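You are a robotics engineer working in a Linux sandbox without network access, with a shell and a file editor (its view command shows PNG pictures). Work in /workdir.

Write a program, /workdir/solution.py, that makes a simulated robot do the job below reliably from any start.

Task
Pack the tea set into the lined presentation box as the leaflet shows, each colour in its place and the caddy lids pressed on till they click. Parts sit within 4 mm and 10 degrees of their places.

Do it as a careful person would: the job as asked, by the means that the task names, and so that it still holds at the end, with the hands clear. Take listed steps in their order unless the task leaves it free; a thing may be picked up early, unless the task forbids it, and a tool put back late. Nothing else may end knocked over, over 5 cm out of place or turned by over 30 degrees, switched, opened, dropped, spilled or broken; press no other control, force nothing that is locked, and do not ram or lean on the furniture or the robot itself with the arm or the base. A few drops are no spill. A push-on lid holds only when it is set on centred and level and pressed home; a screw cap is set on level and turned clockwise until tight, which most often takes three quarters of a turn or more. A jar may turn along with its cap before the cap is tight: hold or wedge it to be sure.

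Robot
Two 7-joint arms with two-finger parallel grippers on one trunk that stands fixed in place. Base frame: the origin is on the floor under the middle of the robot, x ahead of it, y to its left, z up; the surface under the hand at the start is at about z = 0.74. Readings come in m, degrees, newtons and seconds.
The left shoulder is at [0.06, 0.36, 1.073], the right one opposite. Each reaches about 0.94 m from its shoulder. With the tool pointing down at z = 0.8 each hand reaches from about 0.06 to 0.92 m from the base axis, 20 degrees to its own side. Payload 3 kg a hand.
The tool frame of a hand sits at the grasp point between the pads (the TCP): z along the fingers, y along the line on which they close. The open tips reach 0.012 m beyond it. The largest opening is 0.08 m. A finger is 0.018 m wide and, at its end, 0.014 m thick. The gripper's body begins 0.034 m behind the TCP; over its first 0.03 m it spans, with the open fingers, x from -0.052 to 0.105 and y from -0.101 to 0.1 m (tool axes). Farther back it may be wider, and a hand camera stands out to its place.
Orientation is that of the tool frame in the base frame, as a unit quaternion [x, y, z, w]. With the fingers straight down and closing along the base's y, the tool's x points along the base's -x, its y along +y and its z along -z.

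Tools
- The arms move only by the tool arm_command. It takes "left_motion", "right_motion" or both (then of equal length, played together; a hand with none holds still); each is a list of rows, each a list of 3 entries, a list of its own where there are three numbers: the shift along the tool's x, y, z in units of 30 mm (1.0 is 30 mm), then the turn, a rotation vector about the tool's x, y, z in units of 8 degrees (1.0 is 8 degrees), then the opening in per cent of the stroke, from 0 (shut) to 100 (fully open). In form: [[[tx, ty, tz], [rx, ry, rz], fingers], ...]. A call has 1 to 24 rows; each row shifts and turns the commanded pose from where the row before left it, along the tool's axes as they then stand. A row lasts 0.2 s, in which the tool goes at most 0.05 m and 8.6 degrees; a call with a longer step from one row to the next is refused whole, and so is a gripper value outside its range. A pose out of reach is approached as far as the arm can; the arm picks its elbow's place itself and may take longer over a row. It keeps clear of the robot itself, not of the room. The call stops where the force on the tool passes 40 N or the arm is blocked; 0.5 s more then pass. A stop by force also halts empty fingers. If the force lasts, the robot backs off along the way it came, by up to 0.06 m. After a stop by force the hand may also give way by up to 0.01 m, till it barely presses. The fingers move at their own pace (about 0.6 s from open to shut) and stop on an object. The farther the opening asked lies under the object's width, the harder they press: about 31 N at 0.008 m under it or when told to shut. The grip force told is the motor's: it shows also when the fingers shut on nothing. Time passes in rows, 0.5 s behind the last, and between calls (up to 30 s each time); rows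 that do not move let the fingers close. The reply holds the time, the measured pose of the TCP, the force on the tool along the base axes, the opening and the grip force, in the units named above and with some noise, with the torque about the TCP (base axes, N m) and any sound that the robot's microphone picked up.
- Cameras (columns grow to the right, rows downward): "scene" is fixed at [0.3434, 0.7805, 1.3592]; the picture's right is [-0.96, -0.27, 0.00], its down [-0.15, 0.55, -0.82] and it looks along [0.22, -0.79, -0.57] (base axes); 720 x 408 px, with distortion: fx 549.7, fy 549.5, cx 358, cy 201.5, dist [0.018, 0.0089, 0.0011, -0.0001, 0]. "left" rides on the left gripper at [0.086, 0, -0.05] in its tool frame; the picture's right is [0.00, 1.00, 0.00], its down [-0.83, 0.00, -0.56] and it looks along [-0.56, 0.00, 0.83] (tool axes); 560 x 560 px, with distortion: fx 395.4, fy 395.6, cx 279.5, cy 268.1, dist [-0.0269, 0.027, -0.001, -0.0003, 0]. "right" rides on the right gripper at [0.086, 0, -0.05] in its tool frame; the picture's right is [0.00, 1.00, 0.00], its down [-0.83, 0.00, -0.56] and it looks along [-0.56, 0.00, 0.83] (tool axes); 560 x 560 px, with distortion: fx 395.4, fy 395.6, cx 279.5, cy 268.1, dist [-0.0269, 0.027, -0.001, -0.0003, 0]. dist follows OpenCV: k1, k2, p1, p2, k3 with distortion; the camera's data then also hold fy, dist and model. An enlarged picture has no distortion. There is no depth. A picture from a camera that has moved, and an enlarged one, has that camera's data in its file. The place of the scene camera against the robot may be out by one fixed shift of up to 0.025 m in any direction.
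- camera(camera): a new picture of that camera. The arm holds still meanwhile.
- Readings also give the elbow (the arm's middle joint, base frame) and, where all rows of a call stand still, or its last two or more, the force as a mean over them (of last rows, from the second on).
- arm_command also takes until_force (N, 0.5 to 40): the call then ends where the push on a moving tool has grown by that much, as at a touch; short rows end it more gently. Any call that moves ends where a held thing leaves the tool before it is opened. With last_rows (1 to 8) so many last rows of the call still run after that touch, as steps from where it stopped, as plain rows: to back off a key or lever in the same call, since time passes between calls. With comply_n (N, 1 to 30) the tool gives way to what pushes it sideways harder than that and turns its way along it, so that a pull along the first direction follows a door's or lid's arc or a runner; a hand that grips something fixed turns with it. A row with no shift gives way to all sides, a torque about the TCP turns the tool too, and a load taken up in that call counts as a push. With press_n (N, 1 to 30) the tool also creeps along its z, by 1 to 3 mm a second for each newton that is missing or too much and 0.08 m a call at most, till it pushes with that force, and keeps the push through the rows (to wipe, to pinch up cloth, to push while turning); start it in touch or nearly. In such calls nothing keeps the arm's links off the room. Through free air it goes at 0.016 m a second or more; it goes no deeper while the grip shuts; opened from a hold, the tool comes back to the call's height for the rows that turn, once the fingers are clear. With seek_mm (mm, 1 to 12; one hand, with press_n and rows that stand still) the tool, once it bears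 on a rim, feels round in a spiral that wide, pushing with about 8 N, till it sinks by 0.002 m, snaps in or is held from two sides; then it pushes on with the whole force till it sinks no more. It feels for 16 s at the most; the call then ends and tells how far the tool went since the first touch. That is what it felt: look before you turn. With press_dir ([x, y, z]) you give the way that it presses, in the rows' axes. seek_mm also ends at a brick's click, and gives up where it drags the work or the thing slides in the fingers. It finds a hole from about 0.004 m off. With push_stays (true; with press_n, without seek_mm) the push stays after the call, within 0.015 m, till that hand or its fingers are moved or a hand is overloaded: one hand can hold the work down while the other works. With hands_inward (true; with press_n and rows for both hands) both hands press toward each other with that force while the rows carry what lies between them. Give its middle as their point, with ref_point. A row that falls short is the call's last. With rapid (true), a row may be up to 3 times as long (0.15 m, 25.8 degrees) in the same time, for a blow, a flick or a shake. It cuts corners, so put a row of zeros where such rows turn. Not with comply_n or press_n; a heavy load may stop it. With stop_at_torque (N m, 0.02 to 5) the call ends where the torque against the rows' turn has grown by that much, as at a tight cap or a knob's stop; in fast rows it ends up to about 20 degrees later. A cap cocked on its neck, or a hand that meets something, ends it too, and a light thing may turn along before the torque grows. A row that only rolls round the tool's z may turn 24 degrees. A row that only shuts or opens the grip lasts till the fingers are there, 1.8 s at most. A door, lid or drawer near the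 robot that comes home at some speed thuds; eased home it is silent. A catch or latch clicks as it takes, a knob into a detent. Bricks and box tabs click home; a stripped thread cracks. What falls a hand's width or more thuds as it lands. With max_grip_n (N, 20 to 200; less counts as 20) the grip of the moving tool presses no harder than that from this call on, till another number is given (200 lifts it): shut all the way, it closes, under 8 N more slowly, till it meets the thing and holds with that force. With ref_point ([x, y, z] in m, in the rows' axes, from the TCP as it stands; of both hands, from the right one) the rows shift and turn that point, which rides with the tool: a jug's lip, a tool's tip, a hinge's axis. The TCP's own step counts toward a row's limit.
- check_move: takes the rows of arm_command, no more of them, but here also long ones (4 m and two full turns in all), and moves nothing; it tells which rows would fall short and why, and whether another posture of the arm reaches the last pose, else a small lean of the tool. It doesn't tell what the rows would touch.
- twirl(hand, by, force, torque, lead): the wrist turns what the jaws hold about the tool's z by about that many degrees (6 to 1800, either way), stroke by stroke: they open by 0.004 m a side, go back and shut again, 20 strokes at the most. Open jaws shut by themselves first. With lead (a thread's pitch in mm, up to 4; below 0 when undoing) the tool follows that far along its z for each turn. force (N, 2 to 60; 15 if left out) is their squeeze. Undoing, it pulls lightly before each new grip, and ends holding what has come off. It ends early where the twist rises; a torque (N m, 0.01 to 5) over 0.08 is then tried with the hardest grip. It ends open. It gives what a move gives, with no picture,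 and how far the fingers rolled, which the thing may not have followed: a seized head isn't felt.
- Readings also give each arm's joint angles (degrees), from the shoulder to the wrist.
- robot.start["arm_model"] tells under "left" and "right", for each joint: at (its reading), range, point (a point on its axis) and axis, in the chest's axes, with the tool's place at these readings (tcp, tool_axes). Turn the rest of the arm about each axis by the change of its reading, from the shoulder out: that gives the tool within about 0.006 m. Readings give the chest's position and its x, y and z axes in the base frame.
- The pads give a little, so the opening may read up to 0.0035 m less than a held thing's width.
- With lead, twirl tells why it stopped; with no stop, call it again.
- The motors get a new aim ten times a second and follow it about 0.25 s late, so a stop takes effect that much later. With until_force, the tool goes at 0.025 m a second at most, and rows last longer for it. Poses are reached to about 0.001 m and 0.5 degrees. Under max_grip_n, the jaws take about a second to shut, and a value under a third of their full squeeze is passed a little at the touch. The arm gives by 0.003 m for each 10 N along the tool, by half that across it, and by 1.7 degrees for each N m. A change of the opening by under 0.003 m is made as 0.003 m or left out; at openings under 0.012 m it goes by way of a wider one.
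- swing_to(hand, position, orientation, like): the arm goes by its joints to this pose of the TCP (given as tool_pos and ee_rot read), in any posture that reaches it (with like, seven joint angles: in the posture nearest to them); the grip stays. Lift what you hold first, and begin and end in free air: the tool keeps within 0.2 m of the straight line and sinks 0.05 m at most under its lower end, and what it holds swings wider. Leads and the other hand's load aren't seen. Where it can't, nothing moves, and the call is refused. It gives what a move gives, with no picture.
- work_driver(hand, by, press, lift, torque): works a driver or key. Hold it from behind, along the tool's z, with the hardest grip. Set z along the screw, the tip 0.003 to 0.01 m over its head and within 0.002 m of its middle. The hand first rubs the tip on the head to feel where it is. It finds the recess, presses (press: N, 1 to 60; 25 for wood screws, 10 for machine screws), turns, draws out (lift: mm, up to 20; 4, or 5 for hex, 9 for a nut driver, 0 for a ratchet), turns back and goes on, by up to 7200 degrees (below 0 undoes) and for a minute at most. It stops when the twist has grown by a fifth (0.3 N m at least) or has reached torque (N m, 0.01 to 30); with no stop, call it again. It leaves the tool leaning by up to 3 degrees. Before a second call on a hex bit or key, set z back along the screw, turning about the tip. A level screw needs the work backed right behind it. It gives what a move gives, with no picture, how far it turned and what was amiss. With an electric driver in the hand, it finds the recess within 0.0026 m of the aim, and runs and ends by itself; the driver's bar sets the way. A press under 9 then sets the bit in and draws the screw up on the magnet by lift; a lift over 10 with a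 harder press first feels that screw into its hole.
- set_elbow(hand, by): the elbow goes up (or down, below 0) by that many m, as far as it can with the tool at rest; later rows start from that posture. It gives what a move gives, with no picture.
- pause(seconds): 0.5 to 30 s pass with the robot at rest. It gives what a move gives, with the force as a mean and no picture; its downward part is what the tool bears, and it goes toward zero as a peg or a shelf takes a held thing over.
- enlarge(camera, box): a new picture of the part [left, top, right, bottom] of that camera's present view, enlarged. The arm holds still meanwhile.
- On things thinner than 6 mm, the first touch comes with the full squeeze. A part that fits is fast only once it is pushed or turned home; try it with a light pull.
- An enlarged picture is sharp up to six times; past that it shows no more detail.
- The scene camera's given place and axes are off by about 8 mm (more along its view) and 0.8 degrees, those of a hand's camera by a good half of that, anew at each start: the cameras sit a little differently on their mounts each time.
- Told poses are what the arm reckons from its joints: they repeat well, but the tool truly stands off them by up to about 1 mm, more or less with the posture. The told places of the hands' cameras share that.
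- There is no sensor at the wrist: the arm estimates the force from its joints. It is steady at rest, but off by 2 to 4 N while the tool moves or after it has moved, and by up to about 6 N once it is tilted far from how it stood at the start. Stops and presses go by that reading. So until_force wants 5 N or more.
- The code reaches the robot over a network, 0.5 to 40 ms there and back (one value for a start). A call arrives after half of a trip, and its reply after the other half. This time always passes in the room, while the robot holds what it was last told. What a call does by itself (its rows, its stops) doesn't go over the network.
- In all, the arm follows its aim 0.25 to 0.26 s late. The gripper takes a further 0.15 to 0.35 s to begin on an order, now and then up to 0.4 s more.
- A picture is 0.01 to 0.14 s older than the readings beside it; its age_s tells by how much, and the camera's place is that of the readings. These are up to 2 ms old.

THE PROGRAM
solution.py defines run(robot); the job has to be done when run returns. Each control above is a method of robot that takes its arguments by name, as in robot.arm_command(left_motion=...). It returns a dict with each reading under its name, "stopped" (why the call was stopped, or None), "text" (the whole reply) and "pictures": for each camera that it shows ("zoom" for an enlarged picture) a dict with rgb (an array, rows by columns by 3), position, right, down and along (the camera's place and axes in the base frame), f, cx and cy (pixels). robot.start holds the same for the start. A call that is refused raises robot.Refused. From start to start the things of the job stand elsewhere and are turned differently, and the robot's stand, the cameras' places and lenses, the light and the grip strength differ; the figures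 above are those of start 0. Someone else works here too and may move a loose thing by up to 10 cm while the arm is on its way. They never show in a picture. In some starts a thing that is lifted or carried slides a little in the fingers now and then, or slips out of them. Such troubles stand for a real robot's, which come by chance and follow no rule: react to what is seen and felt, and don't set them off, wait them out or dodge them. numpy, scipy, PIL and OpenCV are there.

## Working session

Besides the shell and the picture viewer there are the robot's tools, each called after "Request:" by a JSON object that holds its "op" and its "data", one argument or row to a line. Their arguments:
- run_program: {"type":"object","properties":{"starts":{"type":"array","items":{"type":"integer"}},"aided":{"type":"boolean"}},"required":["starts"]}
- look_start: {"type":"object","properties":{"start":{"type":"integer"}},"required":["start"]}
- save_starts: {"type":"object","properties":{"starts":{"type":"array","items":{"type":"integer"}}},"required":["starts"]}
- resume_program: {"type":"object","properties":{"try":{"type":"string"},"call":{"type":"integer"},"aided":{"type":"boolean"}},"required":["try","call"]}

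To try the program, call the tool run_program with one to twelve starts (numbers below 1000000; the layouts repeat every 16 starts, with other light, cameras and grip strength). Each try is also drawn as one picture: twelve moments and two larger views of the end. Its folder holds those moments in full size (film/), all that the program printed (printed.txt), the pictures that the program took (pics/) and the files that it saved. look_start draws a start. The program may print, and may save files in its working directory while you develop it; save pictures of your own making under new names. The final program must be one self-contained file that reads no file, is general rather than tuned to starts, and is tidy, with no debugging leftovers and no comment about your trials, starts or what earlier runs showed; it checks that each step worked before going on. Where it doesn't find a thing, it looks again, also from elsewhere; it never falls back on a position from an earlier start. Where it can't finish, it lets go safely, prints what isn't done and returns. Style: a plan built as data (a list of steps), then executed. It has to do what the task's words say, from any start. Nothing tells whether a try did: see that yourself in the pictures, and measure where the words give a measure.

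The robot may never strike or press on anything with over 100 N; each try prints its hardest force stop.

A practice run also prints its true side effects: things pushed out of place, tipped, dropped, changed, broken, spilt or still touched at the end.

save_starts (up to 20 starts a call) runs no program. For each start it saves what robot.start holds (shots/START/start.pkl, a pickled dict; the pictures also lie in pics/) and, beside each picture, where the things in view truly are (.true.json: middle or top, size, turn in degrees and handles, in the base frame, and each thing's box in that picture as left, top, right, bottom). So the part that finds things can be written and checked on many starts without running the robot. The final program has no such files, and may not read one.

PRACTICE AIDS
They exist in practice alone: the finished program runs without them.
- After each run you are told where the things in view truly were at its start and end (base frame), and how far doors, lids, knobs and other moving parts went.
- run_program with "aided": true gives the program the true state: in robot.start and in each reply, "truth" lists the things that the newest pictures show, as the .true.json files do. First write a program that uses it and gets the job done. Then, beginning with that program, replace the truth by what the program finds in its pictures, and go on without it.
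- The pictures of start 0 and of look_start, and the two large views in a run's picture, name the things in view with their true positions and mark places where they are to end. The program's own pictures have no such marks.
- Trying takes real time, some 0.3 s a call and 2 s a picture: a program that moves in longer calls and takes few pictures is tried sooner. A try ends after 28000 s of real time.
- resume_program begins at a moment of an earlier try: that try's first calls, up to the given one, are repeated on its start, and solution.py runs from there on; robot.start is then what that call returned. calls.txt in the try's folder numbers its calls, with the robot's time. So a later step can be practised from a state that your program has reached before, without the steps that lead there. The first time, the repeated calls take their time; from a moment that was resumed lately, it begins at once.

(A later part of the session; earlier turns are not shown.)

```bash
cd /workdir && wc -l src/* && cat src/00_head.py src/10_shapes.py src/15_set.py
```

```text
   149 src/00_head.py
   199 src/10_shapes.py
   180 src/15_set.py
   278 src/20_vision.py
   353 src/30_scene.py
   130 src/40_reach.py
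   213 src/50_planner.py
   123 src/60_hand.py
   347 src/70_job.py
  1972 total
"""Packs the tea set into its lined presentation box, step by step as the leaflet shows."""

import contextlib
import copy
import itertools
from collections import namedtuple

import cv2
import numpy as np
from scipy.ndimage import gaussian_filter1d
from scipy.optimize import linear_sum_assignment
from scipy.spatial import cKDTree
from scipy.spatial.transform import Rotation

MM = 0.001
UP = np.array([0.0, 0.0, 1.0])
DOWN = np.diag([-1.0, 1.0, -1.0])       # the tool with its fingers down, closing along the base's y

# The gripper's body, its camera and the wrist, as boxes (lowest corner, highest corner) in the tool's frame
HAND_BOXES = np.array([
    [[-20, -101, -107], [20, 101, -34]], [[-32, -55, -107], [32, 55, -70]], [[-52, -17, -77], [-20, 17, -40]],
    [[73, -14, -80], [110, 14, -42]], [[20, -6, -100], [80, 6, -70]], [[-70, -70, -280], [70, 70, -107]]]) * MM


# ---------------------------------------------------------------------------
# Geometry: poses are 4 x 4 matrices, angles are in degrees
# ---------------------------------------------------------------------------

def unit(vectors):
    return vectors / np.maximum(np.linalg.norm(vectors, axis=-1, keepdims=True), 1e-12)


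def dot(a, b):
    return (a * b).sum(-1)


def wrap(angle):
    return (angle + 180) % 360 - 180


def frame(rotation, position):
    rotation, position = np.asarray(rotation, float), np.asarray(position, float)
    pose = np.zeros(np.broadcast_shapes(rotation.shape[:-2], position.shape[:-1]) + (4, 4))
    pose[..., :3, :3], pose[..., :3, 3], pose[..., 3, 3] = rotation, position, 1
    return pose


def turn_matrix(vectors):
    """Rotation matrices of rotation vectors that are given in degrees."""
    vectors = np.asarray(vectors, float)
    return Rotation.from_rotvec(np.radians(vectors.reshape(-1, 3))).as_matrix().reshape(vectors.shape + (3,))


def level(x, y, z, yaw=0.0):
    return frame(turn_matrix(np.multiply.outer(yaw, UP)), [x, y, z])


def inverse(pose):
    back = np.swapaxes(pose[..., :3, :3], -1, -2)
    return frame(back, -(back @ pose[..., :3, 3:])[..., 0])


def apply(pose, points):
    return points @ pose[:3, :3].T + pose[:3, 3]


def twisted(pose, twist, pivot):
    """The pose shifted by twist[:3] and turned about the pivot by twist[3:] (radians)."""
    turn = Rotation.from_rotvec(twist[3:]).as_matrix()
    return frame(turn, pivot + twist[:3] - turn @ pivot) @ pose


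def raised(pose, height):
    return frame(np.eye(3), np.multiply.outer(height, UP)) @ pose


def yaw_of(pose):
    return np.degrees(np.arctan2(pose[..., 1, 0], pose[..., 0, 0]))


def lean_of(pose):
    return np.degrees(np.arccos(np.clip(pose[..., 2, 2], -1, 1)))


def alike(poses, pose, distance, angle):
    change = inverse(pose) @ poses
    cosine = (np.trace(change[..., :3, :3], axis1=-2, axis2=-1) - 1) / 2
    return (np.linalg.norm(change[..., :3, 3], axis=-1) < distance) & (cosine > np.cos(np.radians(angle)))


def attitude(angles):
    """The tool's rotation for (yaw, pitch, roll); a positive pitch swings the fingers away from the camera."""
    yaw, pitch, roll = np.moveaxis(np.asarray(angles, float), -1, 0)
    return turn_matrix(np.multiply.outer(yaw, UP)) @ turn_matrix(np.stack([roll, -pitch, 0 * yaw], -1)) @ DOWN


def angles_of(rotation):
    """The inverse of attitude(), with the yaw between -180 and 180."""
    turn = rotation @ DOWN
    yaw = np.degrees(np.arctan2(turn[..., 1, 0] - turn[..., 0, 1], turn[..., 0, 0] + turn[..., 1, 1]))
    swing = turn_matrix(np.multiply.outer(-yaw, UP)) @ turn
    swing = np.degrees(Rotation.from_matrix(swing.reshape(-1, 3, 3)).as_rotvec()).reshape(yaw.shape + (3,))
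    return np.stack([yaw, -swing[..., 1], swing[..., 0]], -1)


def bounds(points):
    return np.array([points.min(0), points.max(0)])


def corners(box, margin=0.0):
    """The eight corners of a box that is given as (lowest corner, highest corner)."""
    return np.array(list(itertools.product(*zip(box[0] - margin, box[1] + margin))))


def finger_boxes(width):
    """Both fingers at this opening, as boxes in the tool's frame."""
    one = np.array([[[-9, 0, -8], [9, 14.5, 12]], [[-10, 1, -15], [10, 20, -8]], [[-11, 6, -34], [11, 27, -15]]]) * MM
    one[:, :, 1] += width / 2
    other = one.copy()
    other[:, :, 1] = -one[:, ::-1, 1]
    return np.vstack([one, other])


def gaps(points, tools, boxes, limit):
    """For each tool pose, the least gap between the points and boxes that ride with it, up to a limit."""
    def within(columns, low, high):
        return columns[:, ((columns > low[:, None]) & (columns < high[:, None])).all(0)]

    least = np.full(len(tools), limit)
    if not len(tools):
        return least
    back, boxes = tools[:, :3, :3].transpose(0, 2, 1), np.asarray(boxes)
    halves, middles = (boxes[:, 1] - boxes[:, 0]) / 2, boxes.mean(1) @ back + tools[:, None, :3, 3]
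    extents = (halves + limit) @ np.abs(back)
    lows, highs = (middles - extents).min(0), (middles + extents).max(0)
    nearby = within(np.ascontiguousarray(points.T), lows.min(0), highs.max(0))
    for k, half in enumerate(halves):
        near = within(nearby, lows[k], highs[k])
        for first in range(0, near.shape[1], 1000):
            local = back @ near[:, first:first + 1000] - back @ middles[:, k, :, None]
            least = np.minimum(least, (np.abs(local) - half[:, None]).max(1).min(1))
    return least


def crowding(gap):
    """The price of working with so small a gap."""
    return np.interp(gap / MM, [1.5, 2.5, 4, 7], [5, 2.2, 0.7, 0], left=np.inf)


# ---------------------------------------------------------------------------
# Shapes: outline(eye) gives the edges that a camera sees, plan those that are searched for from above,
# and skin the points that the hand has to keep off. A shape's origin is the middle of its foot.
# ---------------------------------------------------------------------------

def ring(radius, height, count, centre=(0, 0)):
    """Points and tangents round a level circle."""
    angle = np.arange(count) * 2 * np.pi / count
    cos, sin = np.cos(angle), np.sin(angle)
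    return np.c_[centre[0] + radius * cos, centre[1] + radius * sin, np.full(count, height)], np.c_[-sin, cos, 0 * cos]


def loop(points):
    """Points and tangents round a closed curve."""
    return points, unit(np.roll(points, -1, 0) - np.roll(points, 1, 0))


def line(start, end, spacing):
    """Points and tangents along a straight edge, short of its ends."""
    start, end = np.array(start, float), np.array(end, float)
    count = max(3, round(np.linalg.norm(end - start) / spacing))
    return start + np.outer((np.arange(count) + 1) / (count + 1), end - start), np.tile(unit(end - start), (count, 1))


def oblong(x, y, length, width, height, spacing):
    ends = [(x + i * length / 2, y + j * width / 2, height) for i, j in ((-1, -1), (1, -1), (1, 1), (-1, 1))]
    return joined(line(ends[k - 1], ends[k], spacing) for k in range(4))


def joined(curves):
    return tuple(np.vstack(column) for column in zip(*curves))


def sifted(curve, keep):
    return curve[0][keep], curve[1][keep]


def resampled(path, spacing):
    """A polyline's own points, and more between them so that no gap is wider than the spacing."""
    pieces = [np.linspace(a, b, int(np.linalg.norm(b - a) / spacing) + 1, endpoint=False)
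              for a, b in zip(path, path[1:])]
    return np.vstack(pieces + [path[-1]])


def block_skin(low, high, spacing=4 * MM):
    """Points on the top and sides of a block."""
    axes = [np.linspace(a, b, int((b - a) / spacing) + 2) for a, b in zip(low, high)]
    grid = np.stack(np.meshgrid(*axes), -1).reshape(-1, 3)
    return grid[(grid[:, :2] == low[:2]).any(1) | (grid == high).any(1)]


class Round:
    """A turned part, in mm: its outer profile as (radius, height), and as `mouth` a height and the radii that show
    there from above. It may have sharp circles (radius, height[, x]), rounded brims of which only the near side
    shows, tubes that stand out from it (x, height, radius), and a beak that juts out from its top along x."""

    def __init__(self, profile, mouth, circles=(), brims=(), tubes=(), beak=0.0):
        self.profile = resampled(np.array(profile) * MM, 3 * MM)
        self.height, self.beak = self.profile[:, 1].max(), beak * MM
        self.rings = np.vstack([self.flared(ring(r, z, 72)[0]) for r, z in np.array(profile) * MM])
        self.circles = [ring(r * MM, z * MM, int(14 + 1.4 * r), (sum(x) * MM, 0)) for r, z, *x in circles]
        self.openings = np.array([circle for circle in circles if len(circle) == 2]).reshape(-1, 2) * MM
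        self.brims = [loop(self.flared(ring(r * MM, z * MM, 60)[0])) for r, z in brims]
        self.tubes = [np.insert(resampled(np.array(tube) * MM, 2.5 * MM), 1, 0, axis=1) for tube in tubes]
        self.plan = joined(ring(r * MM, mouth[0] * MM, 60) for r in mouth[1:])
        widest = np.maximum.accumulate(self.profile[::-1, 0])[::-1]
        skin = [self.flared(ring(r, z, int(r / (0.6 * MM)) + 1)[0]) for r, z in zip(widest, self.profile[:, 1])]
        skin += [tube[:, :3] + tube[:, 3:] * way for tube in self.tubes for way in np.vstack([np.eye(3), -np.eye(3)])]
        self.skin = np.vstack(skin + [ring(0.4 * widest[-1], self.height, 6)[0]])
        self.span = np.hypot(self.skin[:, 0], self.skin[:, 1]).max()

    def flared(self, points):
        bulge = np.exp(-(np.arctan2(points[:, 1], points[:, 0]) / 0.23) ** 2) * (points[:, 2] > self.height - 3 * MM)
        return points + self.beak * bulge[:, None] * unit(points * [1, 1, 0])

    def inside(self, points):
        """How far points lie within the outer profile."""
        radius = np.interp(points[..., 2], *self.profile.T[::-1], left=0, right=0)
        return radius - np.hypot(points[..., 0], points[..., 1])

    def outline(self, eye):
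        curves = [self.silhouette(eye)] + [self.tube_sides(tube, eye) for tube in self.tubes]
        if eye[2] > self.height:
            curves += [sifted(circle, self.shows_through(circle[0], eye)) for circle in self.circles]
            curves += [sifted(brim, dot(unit(brim[0] * [1, 1, 0]), unit(eye - brim[0])) > 0.05) for brim in self.brims]
        curve = joined(curves)
        for tube in self.tubes:
            rays, balls = unit(eye - curve[0])[:, None], tube[:, :3] - curve[0][:, None]
            covers = (np.linalg.norm(np.cross(balls, rays), axis=2) < 0.85 * tube[:, 3]) & (dot(balls, rays) > 3 * MM)
            curve = sifted(curve, ~covers.any(1))
        return curve

    def shows_through(self, points, eye):
        """Whether each point is seen through all the openings above it."""
        share = (self.openings[:, 1] - points[:, 2:]) / (eye[2] - points[:, 2:])
        passing = np.linalg.norm(points[:, None, :2] + share[..., None] * (eye - points)[:, None, :2], axis=2)
        return ((passing < self.openings[:, 0] - 0.5 * MM) | (share < 1e-6)).all(1)

    def silhouette(self, eye):
        ahead = unit(self.height / 2 * UP - eye)
        right = unit(np.cross(ahead, [0.1, 0.9, 0.4]))
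        rays = self.rings - eye
        flat = rays @ np.c_[right, np.cross(ahead, right)] / (rays @ ahead)[:, None]
        hull = cv2.convexHull(flat.astype(np.float32), returnPoints=False)[:, 0]
        hull = np.r_[hull, hull[0]]
        arc = np.r_[0, np.linalg.norm(np.diff(flat[hull], axis=0), axis=1).cumsum()]
        marks = (np.arange(72) + 0.5) * arc[-1] / 72
        after = np.searchsorted(arc, marks)
        start, end = self.rings[hull[after - 1]], self.rings[hull[after]]
        points = start + (end - start) * ((marks - arc[after - 1]) / (arc[after] - arc[after - 1]))[:, None]
        real = (np.abs(self.inside(points)) < 0.25 * MM) | (np.linalg.norm(end - start, axis=1) < 4 * MM)
        return sifted((points, unit(end - start)), real)

    def tube_sides(self, tube, eye):
        along = unit(np.gradient(tube[:, :3], axis=0))
        side = tube[:, 3:] * unit(np.cross(along, eye - tube[:, :3]))
        points, along = np.vstack([tube[:, :3] + side, tube[:, :3] - side]), np.vstack([along, along])
        sight = points[:, None] + unit(eye - points)[:, None] * np.arange(0, 80, 4)[:, None] * MM
        return sifted((points, along), (self.inside(sight) < 0).all(1))


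class Angular:
    """A block (length, width, height) with rounded edges. It may have a channel (length, width) in its top that is
    open toward x, or a disc of some radius inlaid in each of its faces across x. All in mm."""

    def __init__(self, size, rounding=0.0, channel=(0, 0), disc=0):
        half, self.rounding = np.array(size) * [0.5, 0.5, 1] * MM, rounding * MM
        low, high = half * [-1, -1, 0], half
        self.height, self.span, self.skin = high[2], np.hypot(*high[:2]), block_skin(low, high)
        self.edges, self.inlays = [], []
        core, (length, width) = corners((low, high), -self.rounding), np.array(channel) * MM
        for a, b in itertools.combinations(core, 2):
            if (a != b).sum() == 1 and not (length and (np.minimum(a, b) == core[-1])[::2].all()):
                faces = np.diag(np.where(a == core[-1], 1.0, -1.0))[a == b]
                self.edges.append((faces, *line(a, b, min(3 * MM, np.linalg.norm(b - a) / 6))))
        if length:
            ends = [(high[0] - x * length, y * width / 2, high[2]) for x, y in ((0, 1), (1, 1), (1, -1), (0, -1))]
            self.inlays += [(UP, *line(a, b, min(3 * MM, np.abs(np.subtract(a, b)).max() / 6)))
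                            for a, b in zip(ends, ends[1:])]
        self.plan = joined([oblong(0, 0, *np.array(size) * MM, 3 * MM)] + [inlay[1:] for inlay in self.inlays])
        for side in (-1, 1) if disc else ():
            points = ring(disc * MM, side * high[0], 40)[0][:, ::-1] + high[2] / 2 * UP
            self.inlays.append((np.array([side, 0, 0]), *loop(points)))

    def outline(self, eye):
        curves = [(points, along) for face, points, along in self.inlays if face @ unit(eye - points[0]) > 0.15]
        for faces, points, along in self.edges:
            ray, out = unit(eye - points[0]), faces.sum(0)
            if (faces @ ray).max() > 0.03:
                side = unit(np.cross(along[0], ray))
                side = unit(out) if (faces @ ray).min() > 0.03 else side * np.sign(side @ out)
                curves.append((points + self.rounding * side, along))
        return joined(curves)


class Case:
    """The presentation box. Its x runs along the long side and its y toward the back."""
    LINING, FLOOR = 24 * MM, 10 * MM
    HOLES = [(-131, 64, 23.9), (-28, 64, 30.4), (62, 64, 26.9), (131, 64, 23.9)] + [
        (x, y, 23.1) for y in (-12, -74) for x in (-128, -64, 0)]
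    SLOTS = [(x, -8, 8.45, 55.9) for x in (62, 87, 112, 137)] + [(98, -78, 118, 18.9)]

    def __init__(self):
        self.half, self.height, self.span = np.array([168, 111]) * MM, 38 * MM, 202 * MM
        self.plan = joined([ring(r * MM, self.LINING, 36, (x * MM, y * MM)) for x, y, r in self.HOLES]
                           + [oblong(*np.array(slot) * MM, self.LINING, 5 * MM) for slot in self.SLOTS])
        walls = block_skin(np.r_[-self.half, 0], np.r_[self.half, self.height])
        walls = walls[(np.abs(walls[:, :2]) == self.half).any(1)]
        inner = walls[walls[:, 2] > self.LINING] * np.r_[1 - 3 * MM / self.half, 1]
        lining = block_skin(np.r_[-self.half, self.LINING], np.r_[self.half, self.LINING], 6 * MM)
        self.skin = np.vstack([walls, inner, np.unique(lining, axis=0)])
        self.inlay = joined([self.plan, oblong(0, 0, *(2 * self.half - 6 * MM), self.LINING, 6 * MM)])
        self.brim = oblong(0, 0, *(2 * self.half), 37.6 * MM, 8 * MM)

    def outline(self, eye):
        points = self.inlay[0]
        at_wall = points + (eye - points) * (self.height - self.LINING) / (eye[2] - self.LINING)
        clear = (np.abs(at_wall[:, :2]) < self.half - 4 * MM).all(1)
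        beyond = (np.cross(self.brim[1], UP) * unit(eye - self.brim[0])).sum(1) < -0.05
        return joined([sifted(self.inlay, clear), sifted(self.brim, beyond)])


class Board:
    """The leaflet on its stand. Its origin is the middle of its lower edge and it leans back along x."""

    def __init__(self):
        foot, rise = np.array([0, 210, 5]) * MM, 300 * MM * turn_matrix([0, 28, 0])[:, 2]
        ends = [foot * [1, -1, 1], foot, foot + rise, foot * [1, -1, 1] + rise]
        self.height, self.span = ends[2][2], 0.3
        self.edges = joined(line(ends[k - 1], ends[k], 12 * MM) for k in range(4))
        self.plan = line(ends[0], ends[1], 3 * MM)
        face = np.linspace(np.linspace(ends[0], ends[1], 61), np.linspace(ends[3], ends[2], 61), 61).reshape(-1, 3)
        sides = [face[np.abs(face[:, 1]) == 210 * MM] * [1, 1, share] for share in np.linspace(0.03, 0.95, 14)]
        self.skin = np.vstack([face, *sides])

    def outline(self, eye):
        return self.edges


# ---------------------------------------------------------------------------
# The tea set: what each part looks like, where it may be held, and where it belongs
# ---------------------------------------------------------------------------

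# shape:  its geometry;  paint: points that show its colour
# marks:  (points, weights for red, green and blue) that answer most when the part's turn is guessed right
# grasps: the ways to hold it, cheapest first;  turns: the turns at which it looks the same, or None if it is round
Kind = namedtuple("Kind", "shape paint marks grasps turns", defaults=(None, (), (), (0,)))

# tools: tool poses in the part's frame, each with its price;  holds: the part's pose in the tool's frame once gripped
# plays: how much wider than the part the fingers may open;  rough grasps only serve to fetch a part nearer
Grasps = namedtuple("Grasps", "prices tools holds width plays rough")

PITCHES = (0, 7, -7, 14, -14, 21, -21, -27, -33, -38)
WIDEST = 80


def pinches(width, plays, lows, yaws, spots=(0,), rolls=(0,), price=0.0, pitches=PITCHES, short=0, aside=0, skew=0):
    """Grasps across a width at spots along the part's x, with the pads reaching down to each (height, price).

    The tool may stop short of the spot. It may also stand aside or close at a skew; the pads then push the part home.
    """
    x, yaw, roll = np.array(list(itertools.product(spots, yaws, rolls)), float).T
    plays = np.unique(np.minimum(np.array(plays) + 2 * abs(aside) + abs(skew), WIDEST - width))[::-1]
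    price = price + np.abs(x) / 30 + np.abs(roll) / 8 + abs(aside) / 6 + abs(skew) / 10

    def tools(low, pitch, heading, aside):
        rotation = attitude(np.c_[heading, np.full(len(x), pitch), roll])
        height = low + np.abs(rotation[:, 2]) @ [9, -width / 2, 12]
        return frame(rotation, (np.c_[x, 0 * x, height] + level(0, 0, 0, heading)[:, :3, :2] @ [short, aside]) * MM)

    return [Grasps(price + low_price + abs(pitch) / 12, tools(low, pitch, yaw + skew, aside),
                   inverse(tools(low, pitch, yaw, 0)), width * MM, plays * MM, bool(short or any(rolls)))
            for (low, low_price), pitch in itertools.product(lows, pitches)]


def stretches(width, plays, lows, yaws, short=11, asides=(0, 12, -12), skews=(0,), **more):
    """Grasps with the very tips of the fingers and the hand laid far over, for parts at the end of the arm's reach."""
    return [grasps for aside, skew in itertools.product(asides, skews) for grasps in pinches(
        width, plays, [(low, k) for k, low in enumerate(lows)], yaws, price=3, pitches=(-27, -32, -36, -40, -45),
        short=short, aside=aside, skew=skew, **more)]


def off_axis(angle):
    """The tool's yaws at which the fingers close at least this far from a handle or spout."""
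    return ANY_YAW[np.abs(ANY_YAW % 180 - 90) >= angle]


def wall_pinches(radius, height):
    """Grasps of a vessel's wall, with one finger inside it; as they shut, the fingers draw it toward the hand."""
    yaw, side = np.array(list(itertools.product(ANY_YAW, (1, -1)))).T

    def tools(pitch, roll, reach):
        rotation = attitude(np.c_[yaw, np.full(len(yaw), pitch), roll * side])
        inner_pad = rotation[..., 1] * reach * side[:, None] + 7 * rotation[..., 2]
        return frame(rotation, ((height - 4.5) * UP - inner_pad) * MM)

    return [Grasps(np.full(len(yaw), 6 + abs(pitch) / 12 + roll / 8), tools(pitch, roll, opening / 2 + 9),
                   inverse(tools(pitch, 0, radius)), 5 * MM, np.array([opening - 5]) * MM, True)
            for pitch in (0, -14, -21, -24, -27, -33) for roll, opening in ((0, WIDEST), (6, WIDEST), (12, 48))]


def clear_of(shape, grasps):
    """The grasps, priced by how near the hand comes to the part itself."""
    prices = grasps.prices + crowding(gaps(shape.skin, inverse(grasps.holds), HAND_BOXES, 7 * MM))
    if grasps.rough:
        prices += crowding(gaps(shape.skin, grasps.tools, finger_boxes(grasps.width + grasps.plays[-1]), 4 * MM))
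    keep = np.isfinite(prices)
    return grasps._replace(prices=prices[keep], tools=grasps.tools[keep], holds=grasps.holds[keep])


def kind(shape, paint, grasps, marks=(), turns=None, wall=None):
    grasps = [clear_of(shape, option) for option in grasps] + (wall_pinches(wall, shape.height / MM) if wall else [])
    return Kind(shape, np.vstack([curve[0] for curve in paint]) * MM,
                [(np.array(points, float) * MM, np.array(weights, float)) for points, weights in marks],
                sorted((option for option in grasps if len(option.prices)), key=lambda option: option.prices.min()), turns)


ALL_ROUND = np.arange(0, 360, 10)
ANY_YAW = np.arange(0, 360, 4)
VENT_IN_VIEW = np.arange(50, 320, 10)
CELADON = (-1, 0.3, 0.7)

BOX = Kind(Case())
LEAFLET = Kind(Board())
RACK = Kind(Angular((104, 70, 16)))
CUP = kind(Round([(13, 0), (13.3, 2.5), (18.5, 5.5), (21.4, 11), (22.4, 17), (22.8, 23), (23.8, 24.7), (24.2, 25.8),
                  (23.6, 27.2), (22.3, 27.7)], mouth=(26, 24, 20.2), brims=[(20.2, 26), (24.1, 25.7)]),
           [ring(22, 27.3, 16), ring(18, 20, 16)],
           pinches(48, (18, 10, 5), [(16, 0), (18, 0.4), (20.5, 1.5)], ALL_ROUND)
           + stretches(48, (18, 10), (13,), ANY_YAW), wall=21.5)
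CADDY = kind(Round([(22.3, 0), (23, 0.7), (23, 49.6), (22.6, 50)], mouth=(50, 23, 20.3), circles=[(20.3, 50)]),
             [ring(21.6, 50, 24)],
             pinches(46, (18, 10, 5), [(30, 0), (37, 1)], ALL_ROUND) + stretches(46, (18, 10), (29,), ANY_YAW),
             wall=21)
CADDY_LID = kind(Round([(19, 0), (19, 5.9), (23.1, 6), (23.1, 15.6), (22.7, 16.6), (21.7, 17), (0, 17.1)],
                       mouth=(15, 23.1)),
                 [ring(14, 17, 16)],
                 pinches(46.2, (18, 10, 5), [(8.5, 0)], ALL_ROUND) + stretches(46.2, (18, 10), (4,), ANY_YAW, short=9))
LID_PUSHES = pinches(0, (12,), [(17, 0)], ALL_ROUND)
PITCHER = kind(Round([(21, 0), (24.4, 3), (25.7, 8), (26.2, 15), (25.8, 22), (25, 30), (24.3, 38), (24.4, 44),
                      (25.1, 47), (25.1, 47.7)], mouth=(48, 25, 22.1), brims=[(22.1, 47.7), (25.1, 47.4)], beak=3.3),
               [ring(23.5, 48, 24)],
               pinches(50, (18, 10, 6), [(27.5, 0), (33, 0.5), (39, 1.5)], off_axis(28))
               + stretches(50, (22,), (22,), ANY_YAW, asides=(0, 10, -10)),
               marks=[([(27, y, 47.7) for y in (-1.5, 0, 1.5)], CELADON),
                      ([(23.5, y, 47.7) for y in (-1, 1)], (0, 0, -0.5))], turns=(0,), wall=23)
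STRAINER = kind(Round([(12.5, 0), (20, 12.6), (29, 12.7), (29, 20)], mouth=(19, 29, 27, 17.7),
                      circles=[(26.9, 20), (17.9, 14.5), (11.5, 3.3)], brims=[(29, 20)]),
                [ring(21, 14.5, 16), ring(28, 20, 16)],
                pinches(58, (16, 10, 5), [(5, 0), (9, 0.3), (12.5, 1)], ALL_ROUND)
                + stretches(58, (16, 10), (5,), ANY_YAW, asides=(0, 7, -7)))
POT_LID = kind(Round([(13.6, 0), (13.6, 6), (17.3, 6.1), (17.7, 7.2), (16.2, 8.9), (10, 12), (3.2, 13.5), (3, 17),
                      (4.5, 19.5), (5, 21.5), (4.5, 24.5), (2.5, 26.5), (0, 27)], mouth=(7.5, 17.6),
                     circles=[(1.7, 12, 8.7)], brims=[(17.6, 7.5)], tubes=[[(0, 18, 3.5), (0, 22, 5)]]),
               [ring(13, 11, 16)], pinches(10.5, (16, 8), [(15.5, 0), (17.5, 1)], VENT_IN_VIEW)
               + pinches(10.5, (16, 8), [(15.5, 0), (17.5, 1)], np.setdiff1d(ALL_ROUND, VENT_IN_VIEW), price=1.5)
               + stretches(10.5, (16, 8), (15,), ANY_YAW, short=5),
               marks=[(ring(0.7, 12, 5, (8.7, 0))[0], (0, -0.5, -0.5))], turns=(0,))
HANDLE = [(-27, 39.3, 5.8), (-32, 41.6, 5.4), (-38, 42.3, 5), (-43.4, 39.8, 4.5), (-46.4, 34.4, 4.1), (-46.8, 28.5, 3.8),
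          (-45.3, 23.2, 3.9), (-41.9, 19, 4.2), (-37.4, 15.7, 4.4), (-30, 13.5, 4.8)]
SPOUT = [(28.5, 26, 10), (30.3, 38, 7.8), (33.8, 46.5, 4.4)]
TEAPOT = kind(Round([(20, 0), (21, 2.5), (27, 7), (30, 13), (31.5, 19), (31.8, 25), (31, 31), (28.9, 37), (25.7, 42),
                     (21.5, 45.5), (19.3, 47.9), (18.6, 48.7)], mouth=(47, 19.5, 15),
                    circles=[(15.1, 46.7), (18.2, 48.7)], tubes=[HANDLE, SPOUT]),
              [ring(24, 43, 16)],
              pinches(63.2, (16, 10, 5), [(16.5, 0), (19.5, 0.7)], off_axis(28))
              + stretches(63.2, (18,), (14, 20), off_axis(22), asides=(0, 2, -2), rolls=range(-10, 11, 5)),
              marks=[([(x, 0, z) for x, z, _ in HANDLE[2:8]], CELADON)], turns=(0,))
COASTER = kind(Angular((7, 54, 54), rounding=1.8, disc=20), [line((0, -26, 54), (0, 26, 54), 3)],
               pinches(7, (10, 3.6), [(40, 0), (45, 1)], (90, 270))
               + pinches(54, (16, 8), [(38, 0)], (0, 180), price=4), turns=(0, 180))
SCOOP = kind(Angular((114, 16, 19.5), rounding=0.6, channel=(102, 10.3)),
             [line((-55, y, 19.5), (55, y, 19.5), 5) for y in (-6.5, 6.5)],
             pinches(16, (14, 6), [(11, 0), (14, 1)], (0, 180), range(-48, 49, 16))
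             + pinches(16, (22, 12), [(8, 0), (11, 0.3), (14, 1)], (0, 180), range(-51, 52, 17), range(-20, 21, 4), 1.5)
             + stretches(16, (20,), (4, 10.5), (0, 180), 9, (0,), range(-40, 41, 20), spots=range(-36, 37, 12),
                         rolls=range(-12, 13, 6)),
             marks=[([(x, 0, 19.5) for x in (-55, -52, -49, -47)], (1, 0, -0.5))], turns=(0,))
SCOOP_RAKES = pinches(0, (12,), [(15, 0)], (90, 270), range(-28, 43, 7), pitches=(-30, -35, -40, -45), short=1)

# Colours as tint() gives them.
GLAZE, BAMBOO = (0.0, -0.31, -0.41), (-0.13, 0.09, 0.19)
PARTS = {
    "pitcher": (PITCHER, GLAZE), "teapot": (TEAPOT, GLAZE), "strainer": (STRAINER, GLAZE), "pot lid": (POT_LID, GLAZE),
    "red caddy": (CADDY, (-0.48, 0.46, 0.07)), "green caddy": (CADDY, (-0.46, -0.35, -0.24)),
    "red lid": (CADDY_LID, (-0.5, 0.69, 0.13)), "green lid": (CADDY_LID, (-0.47, -0.51, -0.32)),
    "white cup": (CUP, (0.21, -0.12, -0.3)), "yellow cup": (CUP, (-0.09, 0.03, 0.36)),
    "pink cup": (CUP, (0.02, 0.16, -0.17)), "green cup": (CUP, (-0.27, -0.35, -0.23)),
    "blue cup": (CUP, (-0.43, -0.28, -0.71)), "black cup": (CUP, (-0.74, -0.08, -0.29)),
    "scoop": (SCOOP, BAMBOO), **{f"coaster {number}": (COASTER, BAMBOO) for number in (1, 2, 3, 4)},
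}

# A part goes onto its base with its foot at seat = (x, y, z in mm, turn). It first can touch the base `entry` mm above
# that, and may be let go `slack` mm above it. Steps of one stage may be taken in any order.
Step = namedtuple("Step", "stage part base seat entry slack click", defaults=(14, 0, False))

PLAN = [
    Step(1, "pitcher", "box", (62, 64, 10, -90)),
    Step(1, "teapot", "box", (-28, 64, 10, 0)),
    Step(2, "strainer", "pitcher", (0, 0, 35, 0), entry=12.7),
    Step(2, "pot lid", "teapot", (0, 0, 40.5, 0), entry=8.5),
    Step(3, "red caddy", "box", (-131, 64, 10, 0)),
    Step(3, "green caddy", "box", (131, 64, 10, 0)),
    Step(4, "red lid", "red caddy", (0, 0, 44, 0), entry=6, click=True),
    Step(4, "green lid", "green caddy", (0, 0, 44, 0), entry=6, click=True),
    Step(5, "green cup", "box", (-128, -74, 10, 0), slack=2),
    Step(5, "white cup", "box", (-128, -12, 10, 0), slack=2),
    Step(5, "yellow cup", "box", (-64, -12, 10, 0), slack=2),
    Step(5, "blue cup", "box", (-64, -74, 10, 0), slack=2),
    Step(5, "pink cup", "box", (0, -12, 10, 0), slack=2),
    Step(5, "black cup", "box", (0, -74, 10, 0), slack=2),
    Step(6, "scoop", "box", (98, -78, 10, 0), slack=4.5),
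    Step(6, "coaster 1", "box", (62, -8, 10, 0)),
    Step(6, "coaster 2", "box", (87, -8, 10, 0)),
    Step(6, "coaster 3", "box", (112, -8, 10, 0)),
    Step(6, "coaster 4", "box", (137, -8, 10, 0)),
]
```

```bash
cd /workdir && cat src/20_vision.py
```

```text
# ---------------------------------------------------------------------------
# Pictures
# ---------------------------------------------------------------------------

OPPONENT = np.array([[1 / 3, 1 / 3, 1 / 3], [1, -1, 0], [0.5, 0.5, -1]]).T


class View:
    """One picture of a hand camera, free of distortion, with the hand's state at that time."""

    def __init__(self, picture, eye, tool, width):
        self.eye, self.tool, self.width = eye, tool, width
        self.lens = np.array([[picture["f"], 0, picture["cx"] - 0.5],
                              [0, picture.get("fy", picture["f"]), picture["cy"] - 0.5], [0, 0, 1]])
        self.size = picture["rgb"].shape[1::-1]
        grid = cv2.initUndistortRectifyMap(self.lens, np.array(picture.get("dist", [0.0] * 5), float),
                                           None, self.lens, self.size, cv2.CV_32FC1)
        smooth = cv2.GaussianBlur(picture["rgb"].astype(np.float32), (0, 0), 0.7)
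        self.image = cv2.remap(smooth, *grid, cv2.INTER_CUBIC, borderMode=cv2.BORDER_REPLICATE).clip(0, 255)
        axes = np.array([picture["right"], picture["down"], picture["along"]], float).T
        self.told = frame(Rotation.from_matrix(axes).as_matrix(), picture["position"])
        self.place()

    def place(self):
        """Apply the camera's mounting correction and blank out the fingers."""
        self.pose = self.told @ self.eye.mount
        self.origin = self.pose[:3, 3]
        self.matrix = self.lens @ inverse(self.pose)[:3]
        self.open = np.zeros(self.size[::-1], np.uint8)
        self.open[4:-4, 4:-4] = 1
        for box in finger_boxes(self.width):
            self.blank(apply(self.tool, corners(box, self.eye.slack)))

    def copy(self):
        twin = copy.copy(self)
        twin.open = self.open.copy()
        return twin

    def blank(self, points):
        """Ignore the part of the picture that these points' hull covers."""
        points = points[(points - self.origin) @ self.pose[:3, 2] > 0.01]
        if len(points):
            cv2.fillConvexPoly(self.open, cv2.convexHull(self.project(points).round().astype(np.int32)), 0)

    def covers(self, pose, span):
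        """Whether anything within the span of a pose may be in the picture."""
        depth = (pose[:3, 3] - self.origin) @ self.pose[:3, 2]
        return depth > 0.02 and np.abs(self.project(pose[:3, 3]) / self.size - 0.5).max() < 0.5 + span / depth

    def project(self, points):
        q = points @ self.matrix[:, :3].T + self.matrix[:, 3]
        return q[..., :2] / np.maximum(q[..., 2:], 1e-4)

    def shows(self, pixels):
        u, v = (np.clip(pixels[..., k], 0, self.size[k] - 1).round().astype(int) for k in (0, 1))
        return self.open[v, u] > 0

    def sample(self, pixels):
        grid = pixels.astype(np.float32).reshape(len(pixels), -1, 2)
        values = cv2.remap(self.image, grid, None, cv2.INTER_LINEAR, borderMode=cv2.BORDER_REPLICATE)
        return values.reshape(*pixels.shape[:-1], 3)

    def flatten(self, chart, height):
        """The picture laid onto a level plane, and where on it the picture is of use."""
        plane = np.array([[0, chart.cell, chart.low[0]], [chart.cell, 0, chart.low[1]], [0, 0, height], [0, 0, 1]])
        warp, size = self.matrix @ plane, chart.shape[::-1]
        flat = cv2.warpPerspective(self.image, warp, size, flags=cv2.INTER_LINEAR | cv2.WARP_INVERSE_MAP)
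        seen = cv2.warpPerspective(self.open, warp, size, flags=cv2.INTER_NEAREST | cv2.WARP_INVERSE_MAP)
        rows, columns = np.ogrid[:size[1], :size[0]]
        ahead = warp[2, 0] * columns + warp[2, 1] * rows + warp[2, 2] > 0.03
        return flat, (cv2.erode(seen, np.ones((3, 3))) > 0) & ahead


class Eye:
    """What is known of one hand camera: how it sits on its mount, and how it renders the table."""

    def __init__(self):
        self.mount = np.eye(4)
        self.slack = 8 * MM
        self.wood = None


class Chart:
    """A grid over a part of the table; rows run along x, columns along y."""

    def __init__(self, low, high, cell):
        self.low, self.cell = np.array(low, float), cell
        self.shape = tuple(int(n) + 1 for n in (np.array(high) - self.low) / cell)

    def places(self, rows, columns):
        return self.low + self.cell * np.stack([rows, columns], -1)


class Edges:
    """How strongly a picture changes across a predicted outline, on either side of it."""
    STEP = 0.5

    def __init__(self, view, points, tangents, reach):
        pixels = view.project(points)
        along = unit(view.project(points + 1e-4 * tangents) - pixels)
        across = along[:, ::-1] * [1, -1]
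        keep = view.shows(pixels) & view.shows(pixels + 3 * across) & view.shows(pixels - 3 * across)
        self.view, self.points, self.pixels, self.across = view, points[keep], pixels[keep], across[keep]
        self.middle = int(reach / self.STEP)
        self.offsets = np.arange(-self.middle, self.middle + 1) * self.STEP
        self.strength = np.zeros((0, len(self.offsets)))
        if keep.any():
            steps = np.arange(-self.middle - 1, self.middle + 2) * self.STEP
            line = self.pixels[:, None] + steps[:, None] * self.across[:, None]
            colours = sum(view.sample(line + k * along[keep, None]) for k in (-1.2, 0, 1.2)) / 3
            self.strength = np.linalg.norm(colours[:, 2:] - colours[:, :-2], axis=2)
            self.strength /= colours.mean((1, 2))[:, None] + 60

    def slopes(self, twists, pivot):
        """Pixels across the outline for a unit of each twist about the pivot."""
        shifts = twists[:, None, :3] + np.cross(twists[:, None, 3:], self.points - pivot)
        return ((self.view.project(self.points + 1e-5 * shifts) - self.pixels) * self.across).sum(2).T / 1e-5

    def support(self, offsets, blur):
        """Total evidence of an edge for each column of trial offsets, which may be out by the blur."""
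        index = (offsets / self.STEP + self.middle).round().clip(0, 2 * self.middle).astype(int)
        evidence = self.strength / (self.strength + 0.03 + 0.5 * self.strength.max(1, keepdims=True, initial=0))
        return np.take_along_axis(gaussian_filter1d(evidence, blur / self.STEP), index, 1).sum(0)

    def nearest(self, spread):
        """Offset of the likeliest edge at each point, and the trust in it."""
        g = self.strength
        peak = np.zeros_like(g)
        peak[:, 1:-1] = g[:, 1:-1] * (g[:, 1:-1] >= g[:, :-2]) * (g[:, 1:-1] > g[:, 2:])
        best = (peak * np.exp(-0.5 * (self.offsets / spread) ** 2)).argmax(1).clip(1, g.shape[1] - 2)
        rows = np.arange(len(g))
        before, at, after = g[rows, best - 1], g[rows, best], g[rows, best + 1]
        fine = np.clip(0.5 * (before - after) / np.minimum(before - 2 * at + after, -1e-9), -1, 1)
        found = peak[rows, best] ** 2
        return self.offsets[best] + self.STEP * fine, found / (found + 0.022 ** 2)


def outlines(shape, pose, views, reach, floor):
    """The edge evidence round a shape's outline in each view that shows some of it."""
    found = []
    for view in views:
        if not view.covers(pose, shape.span):
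            continue
        points, tangents = shape.outline(apply(inverse(pose), view.origin))
        points, tangents = apply(pose, points), tangents @ pose[:3, :3].T
        above = points[:, 2] > floor
        pixels = reach * view.lens[0, 0] / np.linalg.norm(view.origin - pose[:3, 3])
        edges = Edges(view, points[above], tangents[above], 4 + min(pixels, 60))
        if len(edges.points) >= 8:
            edges.share = len(edges.points) / above.sum()
            found.append(edges)
    return found


Match = namedtuple("Match", "pose score seen")


def fit(shape, pose, views, freedom, pivot=None, floor=0.0):
    """Move a shape till its outline lies on the pictures' edges.

    freedom holds the twists by which the pose may be off, each as large as it is likely to get.
    The match tells which share of the outline found an edge, and how many whole outlines were in view.
    """
    freedom = np.array(freedom, float)
    pivot = pose[:3, 3] if pivot is None else pivot
    reach = np.linalg.norm(freedom[:, :3], axis=1).max() + shape.span * np.linalg.norm(freedom[:, 3:], axis=1).max()
    amounts, span, blur = np.zeros(len(freedom)), 1.0, np.inf
    while blur > 0.6:
        groups = outlines(shape, twisted(pose, amounts @ freedom, pivot), views, 1.2 * span * reach, floor)
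        if not groups:
            return Match(pose, 0.0, 0.0)
        slopes = [edges.slopes(freedom, pivot) for edges in groups]
        effect = span * np.sqrt((np.vstack(slopes) ** 2).mean(0))
        counts = np.ceil(np.clip(effect / 0.6, 1, (3000 ** (1 / len(freedom)) - 1) / 2)).astype(int)
        steps = np.stack(np.meshgrid(*[np.linspace(-span, span, 2 * n + 1) for n in counts])).reshape(len(freedom), -1)
        blur = np.linalg.norm(effect / counts) / 3.5
        support = sum(edges.support(slope @ steps, blur) for edges, slope in zip(groups, slopes))
        trials = amounts[:, None] + steps
        amounts, span = trials[:, (support * (1 - 0.04 * (trials ** 2).sum(0))).argmax()], span / 2
    for spread in (2.0, 1.5, 1.0, None):
        moved = twisted(pose, amounts @ freedom, pivot)
        groups = outlines(shape, moved, views, 0, floor)
        if not groups:
            return Match(pose, 0.0, 0.0)
        offsets, trust = np.hstack([edges.nearest(spread or 1.0) for edges in groups])
        if spread is None:
            return Match(moved, float((trust * np.exp(-(offsets / 1.5) ** 4)).mean()), sum(e.share for e in groups))
        slope = np.vstack([edges.slopes(freedom, pivot) for edges in groups])
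        amounts = amounts + robust_step(slope, offsets, trust, 0.5 * spread, amounts)


def robust_step(slope, offsets, trust, scale, amounts):
    """Least squares that discounts outliers and holds the amounts near zero where the edges say little."""
    step = np.zeros(slope.shape[1])
    for _ in range(5):
        weight = trust / (1 + ((offsets - slope @ step) / scale) ** 2)
        step = np.linalg.solve(slope.T @ (slope * weight[:, None]) + 2 * np.eye(len(step)),
                               slope.T @ (weight * offsets) - 2 * amounts)
    return step


def on_table(shift, turn=0.0):
    """The freedom of a thing that stands on a level surface."""
    twists = [[shift, 0, 0, 0, 0, 0], [0, shift, 0, 0, 0, 0]]
    return twists + [[0, 0, 0, 0, 0, np.radians(turn)]] if turn else twists


def edge_field(views, chart, height):
    """Direction (as a doubled angle) and clearness of the edges on which the views agree at this height."""
    total, weights = np.zeros(chart.shape, np.complex64), np.full(chart.shape, 0.25, np.float32)
    for view in views:
        flat, seen = view.flatten(chart, height)
        flat = np.log(flat + 40)
        gx, gy = cv2.Sobel(flat, -1, 0, 1, scale=1 / 8), cv2.Sobel(flat, -1, 1, 0, scale=1 / 8)
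        xx, yy, xy = (cv2.transform(product, np.ones((1, 3))) for product in (gx * gx, gy * gy, gx * gy))
        total += seen * (xx - yy + 2j * xy) / (xx + yy + 0.05 ** 2)
        weights += seen
    return total / weights


def propose(shape, field, chart, foot, count, yaws):
    """The poses at which the shape's level edges agree best with an edge field."""
    points, tangents = shape.plan
    half = int(np.hypot(points[:, 0], points[:, 1]).max() / chart.cell) + 3
    best, turns = np.full(chart.shape, -1, np.float32), np.zeros(chart.shape)
    parts = np.ascontiguousarray(field.real), np.ascontiguousarray(field.imag)
    for yaw in yaws:
        turn = level(0, 0, 0, yaw)
        rows, columns = (apply(turn, points)[:, :2] / chart.cell).round().astype(int).T + half
        direction = -unit(apply(turn, tangents)[:, :2]).dot([1, 1j]) ** 2
        response = 0
        for part, weights in zip(parts, (direction.real, direction.imag)):
            kernel = np.zeros((2 * half + 1,) * 2, np.float32)
            np.add.at(kernel, (rows, columns), weights / len(weights))
            response = response + cv2.filter2D(part, -1, kernel, borderType=cv2.BORDER_CONSTANT)
        turns[response > best] = yaw
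        best = np.maximum(best, response)
    rows, columns = np.nonzero((best == cv2.dilate(best, np.ones((11, 11)))) & (best > 0.1))
    order = np.argsort(-best[rows, columns])[:count]
    return [level(*chart.places(rows[k], columns[k]), foot, turns[rows[k], columns[k]]) for k in order]


def calibrate(views, box, pose, height_doubt):
    """Find how one camera sits on its mount, and the box's pose, from the box's edges in several views."""
    eye = views[0].eye
    sizes = np.diag([8 * MM] * 3 + [0.02] * 3)
    moves = np.diag([0.02, 0.02, height_doubt, 0, 0, 0.1])[[0, 1, 2, 5]]
    amounts = np.r_[np.r_[eye.mount[:3, 3], Rotation.from_matrix(eye.mount[:3, :3]).as_rotvec()] / np.diag(sizes),
                    np.zeros(4)]
    for spread in (8, 6, 4, 3, 2, 1.5, 1, 1):
        moved, slopes, found = twisted(pose, amounts[6:] @ moves, pose[:3, 3]), [], []
        for edges in outlines(box, moved, views, 3 * spread * MM, 0.0):
            axes = edges.view.pose[:3, :3]
            twists = np.hstack([sizes[:, :3] @ axes.T, sizes[:, 3:] @ axes.T])
            slopes.append(np.hstack([-edges.slopes(twists, edges.view.origin), edges.slopes(moves, moved[:3, 3])]))
            found.append(edges.nearest(spread))
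        if not found:
            return Match(pose, 0.0, 0.0)
        offsets, trust = np.hstack(found)
        amounts += robust_step(np.vstack(slopes), offsets, trust, 0.4 * spread, amounts)
        eye.mount, eye.slack = twisted(np.eye(4), amounts[:6] @ sizes, np.zeros(3)), 1.5 * MM
        for view in views:
            view.place()
    return fit(box, twisted(pose, amounts[6:] @ moves, pose[:3, 3]), views, on_table(MM, 0.3))


def colours(view, points):
    """The colours of those points that the view shows."""
    pixels = view.project(points)
    return view.sample(pixels[:, None])[:, 0][view.shows(pixels)]


def tint(views, points):
    """Median colour at these points against the table's: (brightness, redness, yellowness) as log ratios."""
    seen = np.vstack([(colours(view, points) + 8) / (view.eye.wood + 8) for view in views])
    return np.median(np.log(seen) @ OPPONENT, axis=0) if len(seen) else np.full(3, np.nan)
```

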